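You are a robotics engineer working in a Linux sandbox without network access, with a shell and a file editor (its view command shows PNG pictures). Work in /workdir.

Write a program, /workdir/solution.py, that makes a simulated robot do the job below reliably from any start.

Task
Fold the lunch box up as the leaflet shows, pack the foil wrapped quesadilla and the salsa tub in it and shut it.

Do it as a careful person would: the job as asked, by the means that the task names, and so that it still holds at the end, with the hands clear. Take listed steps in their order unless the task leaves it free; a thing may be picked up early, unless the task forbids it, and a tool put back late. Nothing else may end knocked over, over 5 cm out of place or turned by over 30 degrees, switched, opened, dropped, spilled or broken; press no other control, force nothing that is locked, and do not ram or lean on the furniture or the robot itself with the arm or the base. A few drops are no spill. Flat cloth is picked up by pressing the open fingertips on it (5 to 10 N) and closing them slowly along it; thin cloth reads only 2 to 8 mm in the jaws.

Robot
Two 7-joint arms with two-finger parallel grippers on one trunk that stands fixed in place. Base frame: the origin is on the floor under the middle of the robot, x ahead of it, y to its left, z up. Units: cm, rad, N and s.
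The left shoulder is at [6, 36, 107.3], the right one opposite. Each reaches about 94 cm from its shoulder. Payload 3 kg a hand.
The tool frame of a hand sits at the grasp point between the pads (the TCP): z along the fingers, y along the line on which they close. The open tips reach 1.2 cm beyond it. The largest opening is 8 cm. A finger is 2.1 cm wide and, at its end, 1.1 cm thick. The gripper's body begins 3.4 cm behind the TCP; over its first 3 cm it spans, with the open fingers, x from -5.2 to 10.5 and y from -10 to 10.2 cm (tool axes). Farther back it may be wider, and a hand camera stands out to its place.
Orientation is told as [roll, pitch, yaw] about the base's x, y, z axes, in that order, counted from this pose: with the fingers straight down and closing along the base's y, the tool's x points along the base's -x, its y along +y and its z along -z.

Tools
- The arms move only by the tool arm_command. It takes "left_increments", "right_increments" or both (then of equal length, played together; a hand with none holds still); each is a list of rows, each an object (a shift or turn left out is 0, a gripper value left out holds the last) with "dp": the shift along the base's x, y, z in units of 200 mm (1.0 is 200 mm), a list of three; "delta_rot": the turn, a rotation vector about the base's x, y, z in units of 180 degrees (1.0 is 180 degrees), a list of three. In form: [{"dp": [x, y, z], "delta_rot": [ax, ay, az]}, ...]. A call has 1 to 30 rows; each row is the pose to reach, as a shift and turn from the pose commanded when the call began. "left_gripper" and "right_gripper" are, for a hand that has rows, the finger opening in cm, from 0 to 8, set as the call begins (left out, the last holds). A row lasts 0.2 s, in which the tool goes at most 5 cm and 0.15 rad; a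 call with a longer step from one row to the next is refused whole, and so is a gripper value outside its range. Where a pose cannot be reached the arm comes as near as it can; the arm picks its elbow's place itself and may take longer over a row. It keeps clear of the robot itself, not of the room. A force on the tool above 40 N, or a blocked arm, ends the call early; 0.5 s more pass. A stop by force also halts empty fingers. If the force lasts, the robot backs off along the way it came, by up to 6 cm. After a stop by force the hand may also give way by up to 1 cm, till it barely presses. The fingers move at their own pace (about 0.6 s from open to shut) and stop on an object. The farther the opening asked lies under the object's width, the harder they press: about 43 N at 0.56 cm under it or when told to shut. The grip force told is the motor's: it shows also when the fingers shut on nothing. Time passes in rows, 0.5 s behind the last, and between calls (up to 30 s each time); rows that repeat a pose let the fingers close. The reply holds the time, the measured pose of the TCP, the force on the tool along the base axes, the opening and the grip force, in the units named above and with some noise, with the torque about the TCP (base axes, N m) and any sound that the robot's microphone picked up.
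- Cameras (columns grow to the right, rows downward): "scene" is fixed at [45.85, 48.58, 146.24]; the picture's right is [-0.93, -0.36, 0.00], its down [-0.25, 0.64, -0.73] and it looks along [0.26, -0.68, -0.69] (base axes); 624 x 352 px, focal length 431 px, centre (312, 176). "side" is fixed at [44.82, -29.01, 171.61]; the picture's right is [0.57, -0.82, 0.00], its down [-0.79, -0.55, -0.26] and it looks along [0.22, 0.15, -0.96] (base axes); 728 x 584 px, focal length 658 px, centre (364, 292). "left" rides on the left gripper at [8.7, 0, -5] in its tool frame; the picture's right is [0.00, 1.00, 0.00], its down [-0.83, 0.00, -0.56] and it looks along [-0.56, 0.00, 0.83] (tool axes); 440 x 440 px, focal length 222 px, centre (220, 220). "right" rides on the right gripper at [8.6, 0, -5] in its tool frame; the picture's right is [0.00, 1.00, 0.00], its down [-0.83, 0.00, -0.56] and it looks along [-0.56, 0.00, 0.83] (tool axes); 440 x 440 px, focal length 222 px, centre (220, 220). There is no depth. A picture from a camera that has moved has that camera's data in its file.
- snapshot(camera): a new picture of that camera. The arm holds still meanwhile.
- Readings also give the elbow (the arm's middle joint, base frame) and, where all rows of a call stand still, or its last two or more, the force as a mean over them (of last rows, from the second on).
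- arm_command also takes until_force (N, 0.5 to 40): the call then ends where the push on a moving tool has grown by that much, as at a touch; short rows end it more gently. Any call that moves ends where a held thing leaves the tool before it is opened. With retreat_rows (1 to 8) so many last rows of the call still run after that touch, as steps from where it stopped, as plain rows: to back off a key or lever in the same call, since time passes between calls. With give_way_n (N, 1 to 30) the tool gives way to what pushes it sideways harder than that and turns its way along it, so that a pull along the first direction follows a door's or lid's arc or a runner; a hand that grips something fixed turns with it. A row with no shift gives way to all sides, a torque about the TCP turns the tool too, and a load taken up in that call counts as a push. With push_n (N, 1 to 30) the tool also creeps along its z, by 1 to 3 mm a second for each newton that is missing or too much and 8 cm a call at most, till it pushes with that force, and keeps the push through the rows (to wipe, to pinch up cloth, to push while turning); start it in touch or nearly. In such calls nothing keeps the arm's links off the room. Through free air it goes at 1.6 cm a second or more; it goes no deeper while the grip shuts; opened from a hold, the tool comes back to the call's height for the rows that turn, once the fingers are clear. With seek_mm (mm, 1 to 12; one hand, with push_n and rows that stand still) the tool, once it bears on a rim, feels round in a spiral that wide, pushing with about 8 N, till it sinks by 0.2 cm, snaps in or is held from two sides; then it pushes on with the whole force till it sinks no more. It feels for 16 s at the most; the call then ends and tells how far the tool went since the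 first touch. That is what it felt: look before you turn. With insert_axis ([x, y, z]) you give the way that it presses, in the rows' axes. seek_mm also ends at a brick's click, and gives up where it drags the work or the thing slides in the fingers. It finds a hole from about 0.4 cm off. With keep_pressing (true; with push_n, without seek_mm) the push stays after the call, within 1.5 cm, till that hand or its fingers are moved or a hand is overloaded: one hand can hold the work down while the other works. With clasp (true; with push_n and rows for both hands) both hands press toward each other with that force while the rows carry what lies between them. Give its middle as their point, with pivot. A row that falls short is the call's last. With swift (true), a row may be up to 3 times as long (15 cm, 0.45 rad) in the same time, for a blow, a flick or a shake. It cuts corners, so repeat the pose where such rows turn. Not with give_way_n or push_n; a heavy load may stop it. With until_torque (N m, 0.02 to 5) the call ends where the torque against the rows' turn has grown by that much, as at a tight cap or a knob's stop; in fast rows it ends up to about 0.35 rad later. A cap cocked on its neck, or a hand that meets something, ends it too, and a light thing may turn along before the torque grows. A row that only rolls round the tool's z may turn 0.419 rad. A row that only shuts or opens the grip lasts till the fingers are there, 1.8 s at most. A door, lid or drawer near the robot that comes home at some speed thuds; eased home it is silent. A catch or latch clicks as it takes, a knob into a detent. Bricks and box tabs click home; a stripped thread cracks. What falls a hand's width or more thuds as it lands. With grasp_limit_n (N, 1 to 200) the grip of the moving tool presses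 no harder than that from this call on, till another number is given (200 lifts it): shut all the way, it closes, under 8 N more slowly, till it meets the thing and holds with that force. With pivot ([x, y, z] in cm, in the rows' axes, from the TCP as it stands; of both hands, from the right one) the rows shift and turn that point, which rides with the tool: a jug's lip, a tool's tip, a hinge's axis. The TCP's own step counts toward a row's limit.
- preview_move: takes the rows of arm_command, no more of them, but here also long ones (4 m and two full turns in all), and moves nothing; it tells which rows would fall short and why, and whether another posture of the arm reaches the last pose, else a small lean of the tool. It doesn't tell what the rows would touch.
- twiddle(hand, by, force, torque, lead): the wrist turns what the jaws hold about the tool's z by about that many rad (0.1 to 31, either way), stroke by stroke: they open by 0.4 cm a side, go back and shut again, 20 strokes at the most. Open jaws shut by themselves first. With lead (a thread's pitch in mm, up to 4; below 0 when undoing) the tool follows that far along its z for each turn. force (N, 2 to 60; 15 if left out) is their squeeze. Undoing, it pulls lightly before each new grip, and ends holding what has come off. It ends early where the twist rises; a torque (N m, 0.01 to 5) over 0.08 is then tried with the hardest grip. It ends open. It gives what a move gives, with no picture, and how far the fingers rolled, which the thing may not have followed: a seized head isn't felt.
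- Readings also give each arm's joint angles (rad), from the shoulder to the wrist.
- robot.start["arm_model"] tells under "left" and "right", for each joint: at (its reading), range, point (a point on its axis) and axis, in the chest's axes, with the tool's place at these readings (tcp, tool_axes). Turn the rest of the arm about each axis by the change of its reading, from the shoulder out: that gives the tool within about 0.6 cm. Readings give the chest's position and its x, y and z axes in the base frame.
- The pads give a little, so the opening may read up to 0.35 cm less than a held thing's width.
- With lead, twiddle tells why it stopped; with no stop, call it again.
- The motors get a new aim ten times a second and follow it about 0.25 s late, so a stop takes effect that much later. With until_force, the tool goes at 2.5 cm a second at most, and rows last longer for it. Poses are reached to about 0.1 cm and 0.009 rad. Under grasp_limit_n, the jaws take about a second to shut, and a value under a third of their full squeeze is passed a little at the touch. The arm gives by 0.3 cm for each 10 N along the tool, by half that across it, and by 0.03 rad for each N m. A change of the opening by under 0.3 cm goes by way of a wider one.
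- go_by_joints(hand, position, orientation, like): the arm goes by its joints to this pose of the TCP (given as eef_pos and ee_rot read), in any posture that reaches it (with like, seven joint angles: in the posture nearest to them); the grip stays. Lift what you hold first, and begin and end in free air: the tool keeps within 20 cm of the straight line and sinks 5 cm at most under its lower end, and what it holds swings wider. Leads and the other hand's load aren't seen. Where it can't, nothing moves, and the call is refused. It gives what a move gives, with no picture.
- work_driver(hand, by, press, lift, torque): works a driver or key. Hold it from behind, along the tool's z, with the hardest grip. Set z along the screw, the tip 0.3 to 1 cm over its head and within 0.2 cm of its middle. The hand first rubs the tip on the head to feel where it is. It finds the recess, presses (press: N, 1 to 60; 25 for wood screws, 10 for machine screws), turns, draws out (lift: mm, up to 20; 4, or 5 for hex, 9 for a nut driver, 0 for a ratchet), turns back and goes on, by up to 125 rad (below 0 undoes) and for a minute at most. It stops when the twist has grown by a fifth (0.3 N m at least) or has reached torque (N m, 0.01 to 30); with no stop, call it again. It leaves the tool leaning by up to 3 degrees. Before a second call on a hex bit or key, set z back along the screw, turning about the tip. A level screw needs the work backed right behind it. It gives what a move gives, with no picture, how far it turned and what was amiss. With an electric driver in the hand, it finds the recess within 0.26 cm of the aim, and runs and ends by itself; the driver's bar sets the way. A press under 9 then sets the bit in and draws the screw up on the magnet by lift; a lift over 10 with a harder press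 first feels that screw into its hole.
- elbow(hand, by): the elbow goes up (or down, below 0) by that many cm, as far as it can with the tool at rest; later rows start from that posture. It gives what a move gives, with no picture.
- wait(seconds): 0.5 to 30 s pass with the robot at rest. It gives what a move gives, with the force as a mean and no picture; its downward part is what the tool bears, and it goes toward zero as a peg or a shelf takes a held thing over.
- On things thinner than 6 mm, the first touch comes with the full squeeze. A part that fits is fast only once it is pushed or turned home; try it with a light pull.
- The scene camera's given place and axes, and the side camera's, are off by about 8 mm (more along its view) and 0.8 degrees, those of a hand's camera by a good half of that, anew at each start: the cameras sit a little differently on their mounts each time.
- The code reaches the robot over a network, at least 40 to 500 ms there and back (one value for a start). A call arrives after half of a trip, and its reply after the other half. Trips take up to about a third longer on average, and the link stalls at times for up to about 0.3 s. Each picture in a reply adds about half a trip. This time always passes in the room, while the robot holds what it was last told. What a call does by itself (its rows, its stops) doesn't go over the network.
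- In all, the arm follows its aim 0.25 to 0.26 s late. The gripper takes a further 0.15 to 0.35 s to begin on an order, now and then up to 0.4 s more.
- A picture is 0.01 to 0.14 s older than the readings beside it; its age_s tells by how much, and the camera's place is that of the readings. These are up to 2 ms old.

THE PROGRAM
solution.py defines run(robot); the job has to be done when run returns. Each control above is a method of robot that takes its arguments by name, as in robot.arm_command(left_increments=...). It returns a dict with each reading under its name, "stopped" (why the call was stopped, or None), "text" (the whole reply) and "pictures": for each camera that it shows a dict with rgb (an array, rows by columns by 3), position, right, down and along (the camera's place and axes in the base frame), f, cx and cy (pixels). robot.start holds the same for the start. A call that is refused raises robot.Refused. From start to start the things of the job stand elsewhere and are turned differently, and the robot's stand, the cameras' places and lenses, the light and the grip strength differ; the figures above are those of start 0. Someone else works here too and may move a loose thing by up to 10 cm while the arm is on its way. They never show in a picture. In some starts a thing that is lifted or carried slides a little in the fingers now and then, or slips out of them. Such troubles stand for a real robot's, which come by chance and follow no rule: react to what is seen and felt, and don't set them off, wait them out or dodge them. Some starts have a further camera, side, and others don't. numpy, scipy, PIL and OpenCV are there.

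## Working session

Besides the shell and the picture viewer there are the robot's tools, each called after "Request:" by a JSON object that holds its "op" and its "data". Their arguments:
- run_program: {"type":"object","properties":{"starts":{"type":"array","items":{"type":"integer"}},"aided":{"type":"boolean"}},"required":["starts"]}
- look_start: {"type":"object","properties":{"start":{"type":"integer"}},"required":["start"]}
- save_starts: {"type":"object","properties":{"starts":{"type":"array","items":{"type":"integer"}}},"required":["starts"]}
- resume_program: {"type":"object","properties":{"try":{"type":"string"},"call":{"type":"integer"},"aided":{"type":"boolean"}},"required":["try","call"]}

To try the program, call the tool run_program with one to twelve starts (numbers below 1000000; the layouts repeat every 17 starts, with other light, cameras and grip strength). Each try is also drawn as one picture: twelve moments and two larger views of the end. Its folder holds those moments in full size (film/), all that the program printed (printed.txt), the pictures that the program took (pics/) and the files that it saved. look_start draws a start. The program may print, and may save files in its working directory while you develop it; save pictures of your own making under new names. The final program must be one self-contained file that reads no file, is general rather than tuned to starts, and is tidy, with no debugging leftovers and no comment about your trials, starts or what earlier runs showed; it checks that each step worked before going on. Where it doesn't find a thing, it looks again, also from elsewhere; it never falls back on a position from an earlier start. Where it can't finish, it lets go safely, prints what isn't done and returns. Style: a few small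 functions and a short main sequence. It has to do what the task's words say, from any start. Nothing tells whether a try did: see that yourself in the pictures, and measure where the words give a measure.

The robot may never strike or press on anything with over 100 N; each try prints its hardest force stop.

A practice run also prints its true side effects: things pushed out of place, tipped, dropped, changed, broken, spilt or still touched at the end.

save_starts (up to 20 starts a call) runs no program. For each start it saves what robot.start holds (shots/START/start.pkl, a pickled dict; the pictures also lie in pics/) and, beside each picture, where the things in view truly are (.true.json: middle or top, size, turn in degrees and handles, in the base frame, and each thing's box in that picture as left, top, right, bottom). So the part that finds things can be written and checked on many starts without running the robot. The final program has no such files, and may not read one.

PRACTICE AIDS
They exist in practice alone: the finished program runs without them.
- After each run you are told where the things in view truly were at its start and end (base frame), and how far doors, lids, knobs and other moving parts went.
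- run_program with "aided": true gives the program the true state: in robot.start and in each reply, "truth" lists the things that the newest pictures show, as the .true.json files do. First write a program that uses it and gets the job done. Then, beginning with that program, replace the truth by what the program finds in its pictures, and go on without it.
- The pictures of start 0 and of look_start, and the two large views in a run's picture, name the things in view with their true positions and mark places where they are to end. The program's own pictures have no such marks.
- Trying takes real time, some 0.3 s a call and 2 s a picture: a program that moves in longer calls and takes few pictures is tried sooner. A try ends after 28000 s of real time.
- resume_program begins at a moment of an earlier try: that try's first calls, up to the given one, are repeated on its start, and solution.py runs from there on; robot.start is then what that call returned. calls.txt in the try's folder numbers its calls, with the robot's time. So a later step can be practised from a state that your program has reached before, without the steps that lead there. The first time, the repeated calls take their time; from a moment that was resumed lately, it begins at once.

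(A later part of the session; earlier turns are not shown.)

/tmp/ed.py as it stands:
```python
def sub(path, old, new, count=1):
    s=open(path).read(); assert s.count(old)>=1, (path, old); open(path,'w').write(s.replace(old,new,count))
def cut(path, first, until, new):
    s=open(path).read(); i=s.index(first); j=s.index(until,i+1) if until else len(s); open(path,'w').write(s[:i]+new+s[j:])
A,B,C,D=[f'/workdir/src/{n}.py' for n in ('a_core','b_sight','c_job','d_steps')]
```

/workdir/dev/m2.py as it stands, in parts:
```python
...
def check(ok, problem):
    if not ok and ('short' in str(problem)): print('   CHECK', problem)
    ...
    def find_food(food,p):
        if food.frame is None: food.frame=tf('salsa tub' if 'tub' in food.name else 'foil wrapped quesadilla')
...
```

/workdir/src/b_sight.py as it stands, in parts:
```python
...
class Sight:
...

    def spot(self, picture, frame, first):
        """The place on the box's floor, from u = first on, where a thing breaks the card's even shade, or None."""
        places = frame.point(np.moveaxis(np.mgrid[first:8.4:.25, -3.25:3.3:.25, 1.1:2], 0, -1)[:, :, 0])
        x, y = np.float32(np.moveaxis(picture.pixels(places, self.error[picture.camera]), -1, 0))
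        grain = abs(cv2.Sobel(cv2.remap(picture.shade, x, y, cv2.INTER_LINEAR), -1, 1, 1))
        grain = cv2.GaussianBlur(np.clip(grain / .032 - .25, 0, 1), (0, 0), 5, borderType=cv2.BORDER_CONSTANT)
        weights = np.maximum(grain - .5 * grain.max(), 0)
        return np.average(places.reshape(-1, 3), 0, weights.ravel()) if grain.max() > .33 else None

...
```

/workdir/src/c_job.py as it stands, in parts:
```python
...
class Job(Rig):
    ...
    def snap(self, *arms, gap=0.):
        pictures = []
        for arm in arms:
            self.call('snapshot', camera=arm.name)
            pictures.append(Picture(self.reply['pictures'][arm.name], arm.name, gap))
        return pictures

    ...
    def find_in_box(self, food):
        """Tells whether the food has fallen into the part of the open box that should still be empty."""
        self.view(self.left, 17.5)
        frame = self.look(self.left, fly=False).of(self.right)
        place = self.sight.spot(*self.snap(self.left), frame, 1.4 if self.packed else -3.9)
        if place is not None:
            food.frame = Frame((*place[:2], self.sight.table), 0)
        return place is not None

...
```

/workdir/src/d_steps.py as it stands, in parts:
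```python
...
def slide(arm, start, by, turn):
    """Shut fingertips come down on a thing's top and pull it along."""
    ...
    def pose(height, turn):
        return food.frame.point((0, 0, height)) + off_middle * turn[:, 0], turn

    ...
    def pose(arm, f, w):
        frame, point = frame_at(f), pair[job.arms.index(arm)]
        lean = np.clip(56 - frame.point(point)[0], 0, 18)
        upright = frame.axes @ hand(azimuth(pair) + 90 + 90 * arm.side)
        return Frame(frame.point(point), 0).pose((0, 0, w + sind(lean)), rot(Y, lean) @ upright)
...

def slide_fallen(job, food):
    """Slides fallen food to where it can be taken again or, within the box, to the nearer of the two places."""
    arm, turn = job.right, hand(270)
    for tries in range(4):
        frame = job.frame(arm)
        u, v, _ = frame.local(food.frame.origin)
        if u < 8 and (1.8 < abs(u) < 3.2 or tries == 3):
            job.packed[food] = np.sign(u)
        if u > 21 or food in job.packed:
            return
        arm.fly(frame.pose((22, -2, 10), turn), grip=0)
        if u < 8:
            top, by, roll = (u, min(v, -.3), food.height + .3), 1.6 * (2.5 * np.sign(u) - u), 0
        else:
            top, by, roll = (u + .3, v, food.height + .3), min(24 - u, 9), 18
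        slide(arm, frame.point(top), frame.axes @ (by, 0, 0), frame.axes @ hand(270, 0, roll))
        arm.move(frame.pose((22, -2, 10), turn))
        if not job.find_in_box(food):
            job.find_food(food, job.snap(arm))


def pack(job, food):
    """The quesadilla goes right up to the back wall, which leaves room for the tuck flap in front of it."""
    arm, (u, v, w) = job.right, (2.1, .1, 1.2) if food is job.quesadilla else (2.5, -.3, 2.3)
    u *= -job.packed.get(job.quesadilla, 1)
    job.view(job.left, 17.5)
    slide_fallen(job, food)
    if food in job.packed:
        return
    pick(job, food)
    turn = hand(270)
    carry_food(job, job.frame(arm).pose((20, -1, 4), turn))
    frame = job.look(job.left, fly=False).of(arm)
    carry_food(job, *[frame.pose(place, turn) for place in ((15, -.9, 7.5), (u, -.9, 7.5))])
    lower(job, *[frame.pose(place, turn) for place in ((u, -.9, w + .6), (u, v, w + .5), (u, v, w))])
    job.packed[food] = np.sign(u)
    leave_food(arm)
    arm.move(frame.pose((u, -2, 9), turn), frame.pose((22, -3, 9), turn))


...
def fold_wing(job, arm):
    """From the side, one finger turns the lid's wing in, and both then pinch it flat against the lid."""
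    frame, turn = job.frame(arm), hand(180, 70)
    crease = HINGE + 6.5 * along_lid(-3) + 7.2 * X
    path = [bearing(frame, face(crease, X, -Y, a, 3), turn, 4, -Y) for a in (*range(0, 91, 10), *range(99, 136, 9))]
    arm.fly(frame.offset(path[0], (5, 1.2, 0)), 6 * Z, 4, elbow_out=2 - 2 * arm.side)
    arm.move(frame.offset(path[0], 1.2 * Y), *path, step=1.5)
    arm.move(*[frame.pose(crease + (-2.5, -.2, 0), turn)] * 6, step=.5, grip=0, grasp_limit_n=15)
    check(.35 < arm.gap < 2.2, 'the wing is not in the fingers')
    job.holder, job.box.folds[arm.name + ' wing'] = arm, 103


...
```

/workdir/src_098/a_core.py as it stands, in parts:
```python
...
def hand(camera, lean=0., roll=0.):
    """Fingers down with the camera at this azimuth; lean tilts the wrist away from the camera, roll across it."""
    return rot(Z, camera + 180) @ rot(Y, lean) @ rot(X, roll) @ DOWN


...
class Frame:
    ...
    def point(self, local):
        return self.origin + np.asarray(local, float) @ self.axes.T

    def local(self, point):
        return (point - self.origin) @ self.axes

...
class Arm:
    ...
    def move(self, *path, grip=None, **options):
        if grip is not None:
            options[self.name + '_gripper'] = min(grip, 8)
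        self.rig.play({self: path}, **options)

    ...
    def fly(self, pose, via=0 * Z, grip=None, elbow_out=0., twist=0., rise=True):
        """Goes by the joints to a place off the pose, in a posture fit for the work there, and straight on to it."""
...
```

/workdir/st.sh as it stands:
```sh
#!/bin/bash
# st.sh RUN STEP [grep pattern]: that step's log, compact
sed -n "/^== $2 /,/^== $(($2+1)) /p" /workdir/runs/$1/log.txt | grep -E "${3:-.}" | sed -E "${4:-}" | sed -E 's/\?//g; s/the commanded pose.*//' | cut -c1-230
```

```bash
cd /workdir && ls runs | tail -8; ./st.sh 098_start58 14 | head -60
```

```text
098_start80
098_start81
098_start82
099_start82
100_start82
101_start82
102_start82
103_start82
== 14 fold_wings t 621.0
[376] fold_wings:2 l[14.9 2.1 24.1] F[0.8 -0.8 -0.2] g2.49 r[22.1 -2.0 10.3] F[0.2 -0.5 0.1] g4.75 | BW=86 FW=87 LBE=89 LFE=89 LIW=87 LOW=89 LWT=92 RBE=89 RFE=89 RIW=89 ROW=89 RWT=90 @48.4,-4.9,-90 Q(2.2,0.7,1.1) T(-2.2,-0.2,1.3)
[377] fold_wings:2 | BW=86 FW=87 LBE=89 LFE=89 LIW=87 LOW=89 LWT=92 RBE=89 RFE=89 RIW=89 ROW=89 RWT=90 @48.4,-4.9,-90 Q(2.2,0.7,1.1) T(-2.2,-0.2,1.3)
   FIT fold_wings:2 lunch box q=0.89 err [ 0.06  0.18 -0.03] 1.0 prior [0.1  0.15] lid 1/0
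[378] fold_wings:4 l[14.9 2.2 24.8] F[-0.4 0.6 0.2] g2.49 | BW=86 FW=87 LBE=89 LFE=89 LIW=87 LOW=89 LWT=92 RBE=89 RFE=89 RIW=89 ROW=89 RWT=90 @48.4,-4.9,-90 Q(2.2,0.7,1.1) T(-2.2,-0.2,1.3)
[379] fold_wings:4 l[15.0 2.2 24.8] F[0.3 1.1 0.3] g3.99 | BW=86 FW=87 LBE=89 LFE=89 LIW=87 LOW=89 LWT=92 RBE=89 RFE=89 RIW=89 ROW=89 RWT=90 @48.4,-4.9,-90 Q(2.2,0.7,1.1) T(-2.2,-0.2,1.3)
[380] fold_wings:4 l[3.8 6.4 24.9] F[0.1 -0.7 0.1] g3.99 | BW=86 FW=87 LBE=89 LFE=89 LIW=87 LOW=89 LWT=92 RBE=89 RFE=89 RIW=89 ROW=89 RWT=90 @48.4,-4.9,-90 Q(2.2,0.7,1.1) T(-2.2,-0.2,1.3)
[381] fold_wings:4 l[3.8 6.5 22.0] F[-0.5 -0.3 -0.3] g3.99 | BW=86 FW=87 LBE=89 LFE=89 LIW=87 LOW=89 LWT=92 RBE=89 RFE=89 RIW=89 ROW=89 RWT=90 @48.4,-4.9,-90 Q(2.2,0.7,1.1) T(-2.2,-0.2,1.3)
[382] fold_wings:5 l[3.8 6.2 18.1] F[-0.7 0.8 0.2] g3.99 | BW=86 FW=87 LBE=89 LFE=89 LIW=87 LOW=89 LWT=92 RBE=89 RFE=89 RIW=89 ROW=89 RWT=90 @48.4,-4.9,-90 Q(2.2,0.7,1.1) T(-2.2,-0.2,1.3)
[383] fold_wings:6 l[3.8 6.2 18.1] F[-0.2 -0.0 0.4] g0.21 | BW=86 FW=87 LBE=89 LFE=89 LIW=87 LOW=89 LWT=92 RBE=89 RFE=89 RIW=89 ROW=89 RWT=90 TF=3 @48.5,-5.0,-89 Q(2.1,0.7,1.1) T(-2.2,-0.2,1.3)
[384] fold_wing:5 r[22.2 -2.7 18.2] F[-0.5 0.0 -0.1] g4.75 | BW=86 FW=87 LBE=89 LFE=89 LIW=87 LOW=89 LWT=92 RBE=89 RFE=89 RIW=89 ROW=89 RWT=90 TF=3 @48.6,-5.0,-89 Q(2.1,0.6,1.1) T(-2.3,-0.2,1.3)
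[385] fold_wing:5 r[22.2 -2.7 18.2] F[-0.3 0.5 0.3] g4.05 | BW=86 FW=87 LBE=89 LFE=89 LIW=87 LOW=89 LWT=92 LID=2 RBE=89 RFE=89 RIW=89 ROW=89 RWT=90 TF=2 @48.6,-5.0,-89 Q(2.1,0.7,1.2) T(-2.3,-0.2,1.3)
[386] fold_wing:5 r[16.3 10.9 18.1] F[0.1 -0.9 -0.2] g4.05 | BW=86 FW=87 LBE=89 LFE=89 LIW=87 LOW=89 LWT=92 LID=2 RBE=89 RFE=89 RIW=89 ROW=89 RWT=90 TF=2 @48.7,-5.0,-89 Q(2.1,0.6,1.2) T(-2.2,-0.3,1.3)
[387] fold_wing:5 r[16.4 10.9 11.9] F[0.3 -0.0 -1.3] g4.05 | BW=86 FW=87 LBE=89 LFE=89 LIW=87 LOW=89 LWT=92 LID=2 RBE=89 RFE=89 RIW=89 ROW=89 RWT=90 TF=2 @48.7,-5.0,-89 Q(2.1,0.6,1.2) T(-2.2,-0.3,1.3)
[388] fold_wing:6 l[3.8 6.4 18.1] F[2.2 -0.5 0.5] g0.21 r[7.1 6.0 12.0] F[2.2 -0.5 -0.5] g4.05 | BW=86 FW=87 LBE=89 LFE=89 LIW=87 LOW=89 LWT=92 RBE=89 RFE=89 RIW=89 RLW=131 ROW=89 RWT=90 TF=4 @48.3,-4.8,-89 Q(2.1,0.6,1.2) T(-2.2,-
[389] fold_wing:7 l[3.8 5.8 18.1] F[0.8 0.5 0.3] g0.21 r[5.7 5.3 12.0] F[0.1 -1.6 -0.9] g1.77 | BW=86 FW=87 LBE=89 LFE=89 LIW=87 LOW=89 LWT=92 LID=3 RBE=89 RFE=89 RIW=89 RLW=158 ROW=89 RWT=90 TF=2 @48.9,-5.0,-89 Q(2.1,0.5,1.1) T(-
[390] fold_wings:8 l[3.8 5.8 18.1] F[-0.5 -1.2 -0.2] g4.03 r[5.8 5.6 12.0] F[-0.7 0.4 0.7] g0.59 | BW=86 FW=87 LBE=89 LFE=89 LIW=87 LOW=89 LWT=92 LID=3 RBE=89 RFE=89 RIW=89 RLW=172 ROW=89 RWT=90 @48.8,-4.9,-90 Q(2.1,0.5,1.1) T(-2.
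[391] fold_wings:8 l[5.0 5.7 22.9] F[-0.8 -0.4 -1.0] g4.03 | BW=86 FW=87 LBE=89 LFE=89 LIW=87 LOW=89 LWT=92 LID=3 RBE=89 RFE=89 RIW=89 RLW=172 ROW=89 RWT=90 @48.9,-4.9,-91 Q(2.1,0.4,1.2) T(-2.3,-0.4,1.3)
[392] fold_wings:9 l[23.0 5.2 23.0] F[0.4 0.4 0.4] g4.03 r[5.7 5.6 12.0] F[-0.4 0.1 0.2] g0.58 | BW=86 FW=87 LBE=89 LFE=89 LIW=87 LOW=89 LWT=92 LID=3 RBE=89 RFE=89 RIW=89 RLW=172 ROW=89 RWT=90 @48.9,-4.8,-91 Q(2.1,0.4,1.2) T(-2.3,
[393] fold_wing:5 l[16.6 9.7 18.0] F[0.3 0.6 0.1] g4.03 | BW=86 FW=87 LBE=89 LFE=89 LIW=87 LOW=89 LWT=92 LID=3 RBE=89 RFE=89 RIW=89 RLW=172 ROW=89 RWT=90 @49.0,-4.7,-92 Q(2.2,0.3,1.2) T(-2.2,-0.6,1.3)
[394] fold_wing:5 l[16.7 9.8 12.1] F[-0.1 -0.4 -1.2] g4.03 | BW=86 FW=87 LBE=89 LFE=89 LIW=87 LOW=89 LWT=92 LID=3 RBE=89 RFE=89 RIW=89 RLW=172 ROW=89 RWT=90 @49.0,-4.7,-92 Q(2.2,0.3,1.2) T(-2.2,-0.6,1.3)
[395] fold_wing:6 l[7.0 5.3 12.0] F[1.9 -0.2 -0.5] g4.04 r[5.8 5.5 12.0] F[2.3 0.7 0.3] g0.59 | BW=86 FW=87 LBE=89 LFE=89 LIW=87 LLW=128 LOW=89 LWT=92 LID=3 RBE=89 RFE=89 RIW=89 RLW=172 ROW=89 RWT=90 @48.9,-5.0,-90 Q(2.2,0.1,1.2) 
[396] fold_wing:7 l[5.9 5.0 12.1] F[-0.3 -0.5 0.2] g1.84 r[5.8 5.6 12.0] F[0.6 -0.3 0.4] g0.58 | BW=86 FW=87 LBE=89 LFE=89 LIW=87 LLW=154 LOW=89 LWT=92 LID=3 RBE=89 RFE=89 RIW=89 RLW=172 ROW=89 RWT=90 @48.9,-4.7,-92 Q(2.2,0.2,1.2)
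[397] leave_wing:1 l[5.9 5.6 12.1] F[0.9 0.7 -0.2] g0.56 r[5.8 5.1 12.1] F[0.8 -0.1 0.1] g4.99 | BW=86 FW=87 LBE=89 LFE=89 LIW=87 LLW=172 LOW=89 LWT=92 LID=3 RBE=89 RFE=89 RIW=89 RLW=135 ROW=89 RWT=90 @48.9,-5.2,-86 Q(2.1,0.1,1.1)
[398] leave_wing:2 r[13.8 4.7 13.0] F[0.1 -0.5 0.4] g4.96 | BW=86 FW=87 LBE=89 LFE=89 LIW=87 LLW=172 LOW=89 LWT=92 LID=3 RBE=89 RFE=89 RIW=89 RLW=103 ROW=89 RWT=90 @48.9,-5.2,-86 Q(2.2,0.0,1.1) T(-2.3,-0.8,1.3)
== 15 shut_lid t 665.8
```

```bash
cd /workdir && python3 - <<'EOF'
exec(open('/workdir/dev/ed.py').read())
sub(B, '''    def spot(self, picture, frame, first):
        """The place on the box's floor, from u = first on, where a thing breaks the card's even shade, or None."""
        places = frame.point(np.moveaxis(np.mgrid[first:8.4:.25, -3.25:3.3:.25, 1.1:2], 0, -1)[:, :, 0])''',
'''    def spot(self, picture, frame, first, last):
        """The place on the box's floor, between these u, where a thing breaks the card's even shade, or None."""
        places = frame.point(np.moveaxis(np.mgrid[first:last:.25, -3.25:3.3:.25, 1.1:2], 0, -1)[:, :, 0])''')
sub(C, '''        place = self.sight.spot(*self.snap(self.left), frame, 1.4 if self.packed else -3.9)
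''', '''        side = self.packed.get(self.quesadilla, 0)
        place = self.sight.spot(*self.snap(self.left), frame, 1.4 if side < 0 else -3.9, -.7 if side > 0 else 8.4)
''')
cut(D, 'def slide_fallen', 'def pack(', '''def slide_fallen(job, food):
    """Slides fallen food to where it can be taken again or, within the box, to the nearer of the two places."""
    arm, turn, back = job.right, hand(270), 1.2 if food is job.quesadilla else 0
    for tries in range(4):
        frame = job.frame(arm)
        u, v, _ = frame.local(food.frame.origin)
        placed = 1.8 < abs(u) < 3.2 and (tries or not back)
        if u < 8 and (placed or tries == 3):
            job.packed[food] = np.sign(u)
        if u > 21 or food in job.packed:
            return
        arm.fly(frame.pose((22, -2, 10), turn), grip=0)
        if u < 8:
            top, by, roll = (u, min(v, -.3 - back)), (1.6 * (2.5 * np.sign(u) - u), back, 0), 0
        else:
            top, by, roll = (u + .3, v), (min(24 - u, 9), 0, 0), 18
        slide(arm, frame.point((*top, food.height + .3)), frame.axes @ by, frame.axes @ hand(270, 0, roll))
        arm.move(frame.pose((22, -2, 10), turn))
        if not job.find_in_box(food):
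            job.find_food(food, job.snap(arm))


''')
sub(D, "check(.35 < arm.gap < 2.2, 'the wing is not in the fingers')", "check(.35 < arm.gap < 3, 'the wing is not in the fingers')")
EOF
sed -n '/^def slide_fallen/,/^HINGE/p' src/d_steps.py; awk 'length>120{print FILENAME": "FNR}' src/[a-d]_*.py; ./mkd.sh; timeout 500 python3 dev/m2.py 3 0 15 2>&1 | tail -12
```

```text
def slide_fallen(job, food):
    """Slides fallen food to where it can be taken again or, within the box, to the nearer of the two places."""
    arm, turn, back = job.right, hand(270), 1.2 if food is job.quesadilla else 0
    for tries in range(4):
        frame = job.frame(arm)
        u, v, _ = frame.local(food.frame.origin)
        placed = 1.8 < abs(u) < 3.2 and (tries or not back)
        if u < 8 and (placed or tries == 3):
            job.packed[food] = np.sign(u)
        if u > 21 or food in job.packed:
            return
        arm.fly(frame.pose((22, -2, 10), turn), grip=0)
        if u < 8:
            top, by, roll = (u, min(v, -.3 - back)), (1.6 * (2.5 * np.sign(u) - u), back, 0), 0
        else:
            top, by, roll = (u + .3, v), (min(24 - u, 9), 0, 0), 18
        slide(arm, frame.point((*top, food.height + .3)), frame.axes @ by, frame.axes @ hand(270, 0, roll))
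        arm.move(frame.pose((22, -2, 10), turn))
        if not job.find_in_box(food):
            job.find_food(food, job.snap(arm))


def pack(job, food):
    """The quesadilla goes right up to the back wall, which leaves room for the tuck flap in front of it."""
    arm, (u, v, w) = job.right, (2.1, .1, 1.2) if food is job.quesadilla else (2.5, -.3, 2.3)
    u *= -job.packed.get(job.quesadilla, 1)
    job.view(job.left, 17.5)
    slide_fallen(job, food)
    if food in job.packed:
        return
    pick(job, food)
    turn = hand(270)
    carry_food(job, job.frame(arm).pose((20, -1, 4), turn))
    frame = job.look(job.left, fly=False).of(arm)
    carry_food(job, *[frame.pose(place, turn) for place in ((15, -.9, 7.5), (u, -.9, 7.5))])
    lower(job, *[frame.pose(place, turn) for place in ((u, -.9, w + .6), (u, v, w + .5), (u, v, w))])
    job.packed[food] = np.sign(u)
    leave_food(arm)
    arm.move(frame.pose((u, -2, 9), turn), frame.pose((22, -3, 9), turn))


HINGE = np.array([0, 5.53, 5.18])
    3 fold_wing:6<fold_wings:10 l body/LLW=-1.4;
    3 fold_wing:7<fold_wings:10 l body/LLW=-1.8; l bbox/LLW=-0.4;
3 15 shut_lid 29 calls 44 s
    3 tuck_lid:11<shut_lid:4 r body/TF=-1.6; r bbox/TF=-0.1;
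    3 tuck_lid:22<shut_lid:4 r body/TF=-2.6; r bbox/TF=-1.1; r body/LID=-0.3;
    3 tuck_lid:25<shut_lid:4 r body/LID=-1.4; r body/TF=-1.4; j6=0.0;
    3 lift_off:1<tuck_lid:26 r body/LID=-1.4; r body/TF=-1.4;
    3 lift_off:3<tuck_lid:26 r body/LID=0.1; r body/TF=-1.3;
    3 view:2<see_lid_down:2 r body/TF=-1.2;
    3 shut_lid:6 rJ body/TF=-2.2; rJ body/LID=0.5; r body/LID=-1.4; r body/TF=-1.3;
    3 lift_off:1<shut_lid:9 r body/LID=-1.4; r body/TF=-1.3;
right end -53 total 436 633
```

Request:
{"op": "run_program", "data": {"starts": [86,87,89,90,94,101,96,97,83,88,95,91], "aided": true}}

```text
start 86: the program ran to its end; ended at 1173 s after 631 calls; force stops 0; side effects: none; picture: runs/104_start86/film.png
truly, at the start (base frame, cm): lunch box middle [59.1, -9.9, 74.1], turned -133.0 degrees; foil wrapped quesadilla middle [65.5, -37.3, 74.8], turned 148.0 degrees; lunch box inside top [59.4, -10.1, 74.3], turned -133.0 degrees; salsa tub middle [50.9, -36.2, 75.0], turned 120.0 degrees; lunch box right inner wall middle [47.7, -22.0, 74.1], turned to 0.0 degrees (shut 90.0, open 0.0); lunch box front wall middle [53.5, -4.5, 74.1], turned to 0.0 degrees (shut 90.0, open 0.0); lunch box right back ear middle [57.7, -22.6, 74.1], turned to 0.0 degrees (shut 90.0, open 0.0); lunch box right wall top middle [49.7, -19.9, 74.1], turned to 0.0 degrees (shut 90.0, open 0.0); lunch box right lid wing middle [64.3, -27.1, 74.1], turned to 0.0 degrees (shut 90.0, open 0.0); lunch box right front ear middle [46.5, -12.1, 74.1], turned to -0.0 degrees (shut 90.0, open 0.0); lunch box left front ear middle [60.6, 2.9, 74.1], turned to -0.0 degrees (shut 90.0, open 0.0); white lid middle [48.0, 26.2, 75.2], turned 90.0 degrees; lunch box right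 outer wall middle [51.7, -17.8, 74.1], turned to -0.0 degrees (shut 90.0, open 0.0); green lid middle [56.8, 26.2, 75.2], turned 90.0 degrees; lunch box left outer wall middle [66.6, -1.9, 74.1], turned to -0.0 degrees (shut 90.0, open 0.0); guacamole cup middle [48.0, 34.8, 75.7], turned 90.0 degrees
truly, at the end (base frame, cm): lunch box middle [49.5, -5.4, 74.1], turned -88.0 degrees; foil wrapped quesadilla middle [48.9, -3.4, 75.1], turned -176.0 degrees; lunch box inside top [49.9, -5.4, 74.3], turned -88.0 degrees; salsa tub middle [49.0, -8.1, 75.3], turned 122.0 degrees; lunch box right wall top middle [49.8, -13.4, 79.3], turned to 90.3 degrees (shut 90.0, open 0.0); lunch box right lid wing middle [49.7, -12.2, 78.1], turned to 103.2 degrees (shut 90.0, open 0.0); lunch box right front ear middle [46.7, -13.6, 76.7], turned to 89.4 degrees (shut 90.0, open 0.0); lunch box right outer wall middle [49.9, -13.8, 76.7], turned to 89.4 degrees (shut 90.0, open 0.0); lunch box right inner wall middle [49.8, -13.1, 76.7], turned to 88.9 degrees (shut 90.0, open 0.0); lunch box lid middle [49.7, -5.4, 79.9], turned to 83.3 degrees (shut 90.0, open 0.0); lunch box right back ear middle [52.8, -13.3, 76.6], turned to 89.4 degrees (shut 90.0, open 0.0); lunch box tuck flap middle [44.6, -5.6, 78.3], turned to 93.7 degrees (shut 90.0, open 0.0); lunch box front wall middle [44.1, -5.7, 76.7], turned to 86.7 degrees (shut 90.0, open 0.0); lunch box back wall middle [54.8, -5.2, 76.7], turned to 89.7 degrees (shut 90.0, open 0.0); lunch box left lid wing middle [49.1, 1.3, 78.1], turned to 103.2 degrees (shut 90.0, open 0.0); lunch box left wall top middle [49.2, 2.6, 79.2], turned to 92.2 degrees (shut 90.0, open 0.0)
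truly, parts that move: lunch box right inner wall turns from 90 (shut) to 0 (open) degrees: 0 at the start, 0 to 111 on the way, 88.9 at the end; lunch box front wall turns from 90 (shut) to 0 (open) degrees: 0 at the start, 0 to 100.2 on the way, 86.7 at the end; lunch box right back ear turns from 90 (shut) to 0 (open) degrees: 0 at the start, -1.1 to 150.4 on the way, 89.4 at the end; lunch box right wall top turns from 90 (shut) to 0 (open) degrees: 0 at the start, 0 to 92.3 on the way, 90.3 at the end; lunch box right lid wing turns from 90 (shut) to 0 (open) degrees: 0 at the start, 0 to 172 on the way, 103.2 at the end; lunch box right front ear turns from 90 (shut) to 0 (open) degrees: -0 at the start, -0 to 169.5 on the way, 89.4 at the end; lunch box left front ear turns from 90 (shut) to 0 (open) degrees: -0 at the start, -0.2 to 164.5 on the way, 89.4 at the end; lunch box right outer wall turns from 90 (shut) to 0 (open) degrees: -0 at the start, -0 to 90.5 on the way, 89.4 at the end
Stopped: the lid is not right down. Not done: shut lid

start 87: the program ran to its end; ended at 1058 s after 618 calls; force stops 0; side effects: none; picture: runs/104_start87/film.png
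truly, at the start (base frame, cm): lunch box middle [47.2, -6.7, 74.1], turned -146.0 degrees; foil wrapped quesadilla middle [38.5, -27.4, 74.8], turned -10.0 degrees; lunch box inside top [47.4, -7.0, 74.3], turned -146.0 degrees; salsa tub middle [52.3, -42.9, 75.0], turned 6.0 degrees; lunch box left inner wall middle [61.0, 2.5, 74.1], turned to 0.0 degrees (shut 90.0, open 0.0); lunch box left wall top middle [58.6, 0.9, 74.1], turned to 0.0 degrees (shut 90.0, open 0.0); lunch box left back ear middle [59.9, -7.4, 74.1], turned to 0.0 degrees (shut 90.0, open 0.0); lunch box left outer wall middle [56.2, -0.7, 74.1], turned to -0.0 degrees (shut 90.0, open 0.0); lunch box leaflet middle [84.2, -16.3, 87.3], turned -98.0 degrees; lunch box left lid wing middle [63.3, -14.7, 74.1], turned to 0.0 degrees (shut 90.0, open 0.0); lunch box left front ear middle [51.5, 5.4, 74.1], turned to -0.0 degrees (shut 90.0, open 0.0); lunch box right lid wing middle [48.2, -24.6, 74.1], turned to 0.0 degrees (shut 90.0, open 0.0); lunch box back wall middle [51.5, -13.2, 74.1], turned to -0.0 degrees (shut 90.0, open 0.0); lunch box lid middle [55.7, -19.6, 74.1], turned to -0.0 degrees (shut 90.0, open 0.0); lunch box right back ear middle [42.8, -18.8, 74.1], turned to 0.0 degrees (shut 90.0, open 0.0); lunch box front wall middle [42.9, -0.2, 74.1], turned to 0.0 degrees (shut 90.0, open 0.0)
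truly, at the end (base frame, cm): lunch box middle [49.2, -5.2, 74.1], turned -87.0 degrees; foil wrapped quesadilla middle [48.4, -3.0, 75.1], turned 4.0 degrees; lunch box inside top [49.6, -5.2, 74.3], turned -87.0 degrees; salsa tub middle [48.7, -7.8, 75.3], turned 51.0 degrees; lunch box right wall top middle [49.6, -13.2, 79.3], turned to 89.8 degrees (shut 90.0, open 0.0); lunch box right lid wing middle [49.7, -12.0, 78.1], turned to 103.2 degrees (shut 90.0, open 0.0); lunch box right front ear middle [46.4, -13.4, 76.7], turned to 89.4 degrees (shut 90.0, open 0.0); lunch box right outer wall middle [49.6, -13.6, 76.7], turned to 89.4 degrees (shut 90.0, open 0.0); lunch box right inner wall middle [49.5, -12.9, 76.8], turned to 89.4 degrees (shut 90.0, open 0.0); lunch box lid middle [49.7, -5.2, 79.9], turned to 86.7 degrees (shut 90.0, open 0.0); lunch box right back ear middle [52.7, -13.1, 76.7], turned to 89.4 degrees (shut 90.0, open 0.0); lunch box tuck flap middle [44.4, -5.4, 78.3], turned to 89.6 degrees (shut 90.0, open 0.0); lunch box front wall middle [43.8, -5.5, 76.7], turned to 85.9 degrees (shut 90.0, open 0.0); lunch box back wall middle [54.6, -5.0, 76.7], turned to 86.4 degrees (shut 90.0, open 0.0); lunch box left lid wing middle [49.1, 1.6, 78.1], turned to 103.3 degrees (shut 90.0, open 0.0); lunch box left wall top middle [48.8, 2.8, 79.2], turned to 92.2 degrees (shut 90.0, open 0.0)
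truly, parts that move: lunch box left inner wall turns from 90 (shut) to 0 (open) degrees: 0 at the start, 0 to 108.8 on the way, 87 at the end; lunch box left wall top turns from 90 (shut) to 0 (open) degrees: 0 at the start, -0.2 to 99 on the way, 92.2 at the end; lunch box left back ear turns from 90 (shut) to 0 (open) degrees: 0 at the start, -3 to 160.7 on the way, 89.4 at the end; lunch box left outer wall turns from 90 (shut) to 0 (open) degrees: -0 at the start, -0 to 90.5 on the way, 89.4 at the end; lunch box left lid wing turns from 90 (shut) to 0 (open) degrees: 0 at the start, 0 to 172 on the way, 103.3 at the end; lunch box left front ear turns from 90 (shut) to 0 (open) degrees: -0 at the start, -0.2 to 167.5 on the way, 89.4 at the end; lunch box right lid wing turns from 90 (shut) to 0 (open) degrees: 0 at the start, 0 to 172 on the way, 103.2 at the end; lunch box back wall turns from 90 (shut) to 0 (open) degrees: -0 at the start, -0 to 137.7 on the way, 86.4 at the end
Stopped: the lid is not right down. Not done: shut lid

start 89: the program ran to its end; ended at 1162 s after 624 calls; force stops 0; side effects: none; picture: runs/104_start89/film.png
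truly, at the start (base frame, cm): lunch box middle [53.4, -12.3, 74.1], turned -100.0 degrees; foil wrapped quesadilla middle [69.6, -37.6, 74.8], turned 62.0 degrees; lunch box inside top [53.8, -12.3, 74.3], turned -100.0 degrees; salsa tub middle [60.9, -30.7, 75.0], turned -96.0 degrees; lunch box left inner wall middle [56.4, 4.1, 74.1], turned to 0.0 degrees (shut 90.0, open 0.0); lunch box left wall top middle [55.9, 1.3, 74.1], turned to 0.0 degrees (shut 90.0, open 0.0); lunch box left outer wall middle [55.4, -1.6, 74.1], turned to -0.0 degrees (shut 90.0, open 0.0); lunch box left front ear middle [47.7, -0.8, 74.1], turned to -0.0 degrees (shut 90.0, open 0.0); lunch box left back ear middle [62.8, -3.6, 74.1], turned to 0.0 degrees (shut 90.0, open 0.0); lunch box front wall middle [45.7, -10.9, 74.1], turned to 0.0 degrees (shut 90.0, open 0.0); lunch box back wall middle [61.1, -13.7, 74.1], turned to -0.0 degrees (shut 90.0, open 0.0); lunch box left lid wing middle [70.3, -6.2, 74.1], turned to 0.0 degrees (shut 90.0, open 0.0); green lid middle [56.8, 26.2, 75.2], turned 90.0 degrees; lunch box right inner wall middle [50.4, -28.6, 74.1], turned to 0.0 degrees (shut 90.0, open 0.0); white lid middle [48.0, 26.2, 75.2], turned 90.0 degrees; lunch box right wall top middle [50.9, -25.8, 74.1], turned to 0.0 degrees (shut 90.0, open 0.0)
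truly, at the end (base frame, cm): lunch box middle [49.3, -5.2, 74.1], turned -89.0 degrees; foil wrapped quesadilla middle [48.6, -3.0, 75.1], turned 3.0 degrees; lunch box inside top [49.7, -5.2, 74.3], turned -89.0 degrees; salsa tub middle [48.7, -7.8, 75.3], turned -94.0 degrees; lunch box right wall top middle [49.5, -13.3, 79.3], turned to 89.9 degrees (shut 90.0, open 0.0); lunch box right lid wing middle [49.4, -12.0, 78.1], turned to 103.2 degrees (shut 90.0, open 0.0); lunch box right front ear middle [46.4, -13.3, 76.7], turned to 89.4 degrees (shut 90.0, open 0.0); lunch box right outer wall middle [49.5, -13.6, 76.7], turned to 89.4 degrees (shut 90.0, open 0.0); lunch box right inner wall middle [49.5, -12.9, 76.8], turned to 89.3 degrees (shut 90.0, open 0.0); lunch box lid middle [49.5, -5.2, 79.8], turned to 83.7 degrees (shut 90.0, open 0.0); lunch box right back ear middle [52.5, -13.2, 76.6], turned to 89.4 degrees (shut 90.0, open 0.0); lunch box tuck flap middle [44.4, -5.4, 78.2], turned to 93.4 degrees (shut 90.0, open 0.0); lunch box front wall middle [43.9, -5.4, 76.7], turned to 86.4 degrees (shut 90.0, open 0.0); lunch box back wall middle [54.6, -5.1, 76.7], turned to 89.6 degrees (shut 90.0, open 0.0); lunch box left lid wing middle [49.1, 1.5, 78.1], turned to 103.3 degrees (shut 90.0, open 0.0); lunch box left wall top middle [49.1, 2.8, 79.2], turned to 92.4 degrees (shut 90.0, open 0.0)
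truly, parts that move: lunch box left inner wall turns from 90 (shut) to 0 (open) degrees: 0 at the start, 0 to 104.8 on the way, 86.7 at the end; lunch box left wall top turns from 90 (shut) to 0 (open) degrees: 0 at the start, -0.2 to 98.2 on the way, 92.4 at the end; lunch box left outer wall turns from 90 (shut) to 0 (open) degrees: -0 at the start, -0.1 to 90.5 on the way, 89.4 at the end; lunch box left front ear turns from 90 (shut) to 0 (open) degrees: -0 at the start, -0.3 to 165.1 on the way, 89.4 at the end; lunch box left back ear turns from 90 (shut) to 0 (open) degrees: 0 at the start, -3.1 to 159.2 on the way, 89.4 at the end; lunch box front wall turns from 90 (shut) to 0 (open) degrees: 0 at the start, 0 to 100.1 on the way, 86.4 at the end; lunch box back wall turns from 90 (shut) to 0 (open) degrees: -0 at the start, -0 to 137.7 on the way, 89.6 at the end; lunch box left lid wing turns from 90 (shut) to 0 (open) degrees: 0 at the start, 0 to 172 on the way, 103.3 at the end
Stopped: the lid is not right down. Not done: shut lid

start 90: the program ran to its end; ended at 787 s after 507 calls; force stops 0; side effects: none; picture: runs/104_start90/film.png
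truly, at the start (base frame, cm): lunch box middle [50.2, -5.8, 74.1], turned -100.0 degrees; foil wrapped quesadilla middle [52.9, -38.5, 74.8], turned -56.0 degrees; lunch box inside top [50.6, -5.8, 74.3], turned -100.0 degrees; salsa tub middle [71.7, -26.1, 75.0], turned -157.0 degrees; red lid middle [65.6, 21.2, 75.2], turned 90.0 degrees; lunch box left lid wing middle [67.1, 0.4, 74.1], turned to 0.0 degrees (shut 90.0, open 0.0); green lid middle [56.8, 21.2, 75.2], turned 90.0 degrees; lunch box left back ear middle [59.6, 3.0, 74.1], turned to 0.0 degrees (shut 90.0, open 0.0); sour cream cup middle [65.6, 29.8, 75.7], turned 90.0 degrees; lunch box left inner wall middle [53.1, 10.6, 74.1], turned to 0.0 degrees (shut 90.0, open 0.0); lunch box left wall top middle [52.6, 7.8, 74.1], turned to 0.0 degrees (shut 90.0, open 0.0); lunch box left outer wall middle [52.1, 5.0, 74.1], turned to -0.0 degrees (shut 90.0, open 0.0); salsa cup middle [56.8, 29.8, 75.7], turned 90.0 degrees; lunch box right inner wall middle [47.2, -22.1, 74.1], turned to 0.0 degrees (shut 90.0, open 0.0); white lid middle [48.0, 21.2, 75.2], turned 90.0 degrees; lunch box lid middle [65.4, -8.5, 74.1], turned to -0.0 degrees (shut 90.0, open 0.0)
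truly, at the end (base frame, cm): lunch box middle [47.6, -3.1, 74.1], turned -93.0 degrees; foil wrapped quesadilla middle [47.3, -1.1, 75.1], turned -1.0 degrees; lunch box inside top [48.0, -3.1, 74.3], turned -93.0 degrees; salsa tub middle [46.8, -5.9, 75.3], turned -157.0 degrees; lunch box right wall top middle [47.2, -11.1, 79.3], turned to 89.8 degrees (shut 90.0, open 0.0); lunch box right lid wing middle [47.5, -9.9, 77.2], turned to 103.2 degrees (shut 90.0, open 0.0); lunch box right outer wall middle [47.2, -11.4, 76.7], turned to 89.4 degrees (shut 90.0, open 0.0); lunch box right back ear middle [50.2, -11.2, 76.6], turned to 89.4 degrees (shut 90.0, open 0.0); lunch box right inner wall middle [47.2, -10.7, 76.8], turned to 89.4 degrees (shut 90.0, open 0.0); lunch box left wall top middle [48.1, 4.9, 79.2], turned to 92.2 degrees (shut 90.0, open 0.0); lunch box right front ear middle [44.0, -10.9, 76.7], turned to 89.4 degrees (shut 90.0, open 0.0); lunch box lid middle [47.9, -3.1, 79.0], turned to 93.4 degrees (shut 90.0, open 0.0); white lid middle [48.0, 21.2, 75.2], turned 90.0 degrees; lunch box left outer wall middle [48.1, 5.3, 76.7], turned to 89.4 degrees (shut 90.0, open 0.0); lunch box left front ear middle [45.0, 5.1, 76.7], turned to 89.4 degrees (shut 90.0, open 0.0); lunch box left lid wing middle [48.2, 3.7, 77.2], turned to 103.2 degrees (shut 90.0, open 0.0)
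truly, parts that move: lunch box left lid wing turns from 90 (shut) to 0 (open) degrees: 0 at the start, 0 to 172 on the way, 103.2 at the end; lunch box left back ear turns from 90 (shut) to 0 (open) degrees: 0 at the start, -2.8 to 160.8 on the way, 89.4 at the end; lunch box left inner wall turns from 90 (shut) to 0 (open) degrees: 0 at the start, 0 to 109.6 on the way, 87 at the end; lunch box left wall top turns from 90 (shut) to 0 (open) degrees: 0 at the start, -0.2 to 98.5 on the way, 92.2 at the end; lunch box left outer wall turns from 90 (shut) to 0 (open) degrees: -0 at the start, -0.2 to 90.5 on the way, 89.4 at the end; lunch box right inner wall turns from 90 (shut) to 0 (open) degrees: 0 at the start, 0 to 111.2 on the way, 89.4 at the end; lunch box lid turns from 90 (shut) to 0 (open) degrees: -0 at the start, -0.9 to 93.4 on the way, 93.4 at the end; lunch box right wall top turns from 90 (shut) to 0 (open) degrees: 0 at the start, 0 to 91.7 on the way, 89.8 at the end
The lunch box is folded, packed and shut.

start 94: the program ran to its end; ended at 1314 s after 648 calls; force stops 0; side effects: none; picture: runs/104_start94/film.png
truly, at the start (base frame, cm): lunch box middle [46.2, -4.6, 74.1], turned 165.0 degrees; foil wrapped quesadilla middle [49.2, -40.2, 74.8], turned -174.0 degrees; lunch box inside top [46.1, -5.0, 74.3], turned 165.0 degrees; salsa tub middle [39.8, -37.4, 75.0], turned 174.0 degrees; lunch box left front ear middle [58.2, 0.0, 74.1], turned to -0.0 degrees (shut 90.0, open 0.0); lunch box front wall middle [48.3, 2.9, 74.1], turned to 0.0 degrees (shut 90.0, open 0.0); lunch box left outer wall middle [56.7, -7.5, 74.1], turned to -0.0 degrees (shut 90.0, open 0.0); lunch box left wall top middle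 [59.5, -8.3, 74.1], turned to 0.0 degrees (shut 90.0, open 0.0); lunch box left inner wall middle [62.2, -9.0, 74.1], turned to 0.0 degrees (shut 90.0, open 0.0); lunch box right front ear middle [38.4, 5.5, 74.1], turned to -0.0 degrees (shut 90.0, open 0.0); red lid middle [55.6, 26.2, 75.2], turned 90.0 degrees; lunch box leaflet middle [82.4, -6.4, 87.3], turned -85.0 degrees; lunch box tuck flap middle [40.2, -26.5, 74.1], turned to -0.0 degrees (shut 90.0, open 0.0); lunch box left back ear middle [54.1, -14.7, 74.1], turned to 0.0 degrees (shut 90.0, open 0.0); green lid middle [46.8, 26.2, 75.2], turned 90.0 degrees; lunch box back wall middle [44.1, -12.1, 74.1], turned to -0.0 degrees (shut 90.0, open 0.0)
truly, at the end (base frame, cm): lunch box middle [49.5, -5.1, 74.1], turned -88.0 degrees; foil wrapped quesadilla middle [48.8, -3.0, 75.1], turned -177.0 degrees; lunch box inside top [49.9, -5.1, 74.3], turned -88.0 degrees; lunch box right wall top middle [49.8, -13.1, 79.3], turned to 89.9 degrees (shut 90.0, open 0.0); lunch box right lid wing middle [49.6, -11.9, 78.1], turned to 103.2 degrees (shut 90.0, open 0.0); lunch box right front ear middle [46.7, -13.2, 76.7], turned to 89.4 degrees (shut 90.0, open 0.0); lunch box right outer wall middle [49.8, -13.4, 76.7], turned to 89.4 degrees (shut 90.0, open 0.0); lunch box right inner wall middle [49.8, -12.7, 76.8], turned to 89.3 degrees (shut 90.0, open 0.0); lunch box lid middle [49.7, -5.1, 79.9], turned to 82.8 degrees (shut 90.0, open 0.0); lunch box right back ear middle [52.8, -13.0, 76.6], turned to 89.4 degrees (shut 90.0, open 0.0); lunch box tuck flap middle [44.6, -5.2, 78.3], turned to 94.4 degrees (shut 90.0, open 0.0); lunch box front wall middle [44.1, -5.3, 76.7], turned to 86.6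 degrees (shut 90.0, open 0.0); lunch box back wall middle [54.8, -4.9, 76.7], turned to 90.3 degrees (shut 90.0, open 0.0); lunch box left lid wing middle [49.1, 1.7, 78.1], turned to 103.3 degrees (shut 90.0, open 0.0); lunch box left wall top middle [49.2, 2.9, 79.2], turned to 92.4 degrees (shut 90.0, open 0.0); lunch box left inner wall middle [49.3, 2.6, 76.7], turned to 86.8 degrees (shut 90.0, open 0.0)
truly, parts that move: lunch box left front ear turns from 90 (shut) to 0 (open) degrees: -0 at the start, -0.2 to 165.4 on the way, 89.4 at the end; lunch box front wall turns from 90 (shut) to 0 (open) degrees: 0 at the start, 0 to 100.4 on the way, 86.6 at the end; lunch box left outer wall turns from 90 (shut) to 0 (open) degrees: -0 at the start, -0.2 to 90.5 on the way, 89.4 at the end; lunch box left wall top turns from 90 (shut) to 0 (open) degrees: 0 at the start, -0.2 to 98.2 on the way, 92.4 at the end; lunch box left inner wall turns from 90 (shut) to 0 (open) degrees: 0 at the start, 0 to 109.1 on the way, 86.8 at the end; lunch box right front ear turns from 90 (shut) to 0 (open) degrees: -0 at the start, -0 to 166 on the way, 89.4 at the end; lunch box tuck flap turns from 90 (shut) to 0 (open) degrees: -0 at the start, -0 to 117.5 on the way, 94.4 at the end; lunch box left back ear turns from 90 (shut) to 0 (open) degrees: 0 at the start, -3.1 to 160.7 on the way, 89.4 at the end
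Stopped: the lid is not right down. Not done: shut lid

start 101: the program ran to its end; ended at 779 s after 445 calls; force stops 0; side effects: none; picture: runs/104_start101/film.png
truly, at the start (base frame, cm): lunch box middle [43.2, -2.8, 74.1], turned -134.0 degrees; foil wrapped quesadilla middle [43.6, -36.3, 74.8], turned 92.0 degrees; lunch box inside top [43.5, -3.1, 74.3], turned -134.0 degrees; salsa tub middle [51.1, -50.4, 75.0], turned -33.0 degrees; lunch box left outer wall middle [50.8, 5.1, 74.1], turned to -0.0 degrees (shut 90.0, open 0.0); lunch box back wall middle [48.9, -8.2, 74.1], turned to -0.0 degrees (shut 90.0, open 0.0); lunch box left back ear middle [55.9, -0.7, 74.1], turned to 0.0 degrees (shut 90.0, open 0.0); lunch box left wall top middle [52.8, 7.2, 74.1], turned to 0.0 degrees (shut 90.0, open 0.0); lunch box left front ear middle [44.8, 9.9, 74.1], turned to -0.0 degrees (shut 90.0, open 0.0); lunch box front wall middle [37.6, 2.6, 74.1], turned to 0.0 degrees (shut 90.0, open 0.0); lunch box left inner wall middle [54.7, 9.2, 74.1], turned to 0.0 degrees (shut 90.0, open 0.0); lunch box left lid wing middle [60.7, -7.0, 74.1], turned to 0.0 degrees (shut 90.0, open 0.0); lunch box lid middle [54.4, -13.5, 74.1], turned to -0.0 degrees (shut 90.0, open 0.0); lunch box right outer wall middle [35.7, -10.7, 74.1], turned to -0.0 degrees (shut 90.0, open 0.0); lunch box right back ear middle [41.7, -15.5, 74.1], turned to 0.0 degrees (shut 90.0, open 0.0); lunch box right front ear middle [30.6, -4.9, 74.1], turned to -0.0 degrees (shut 90.0, open 0.0)
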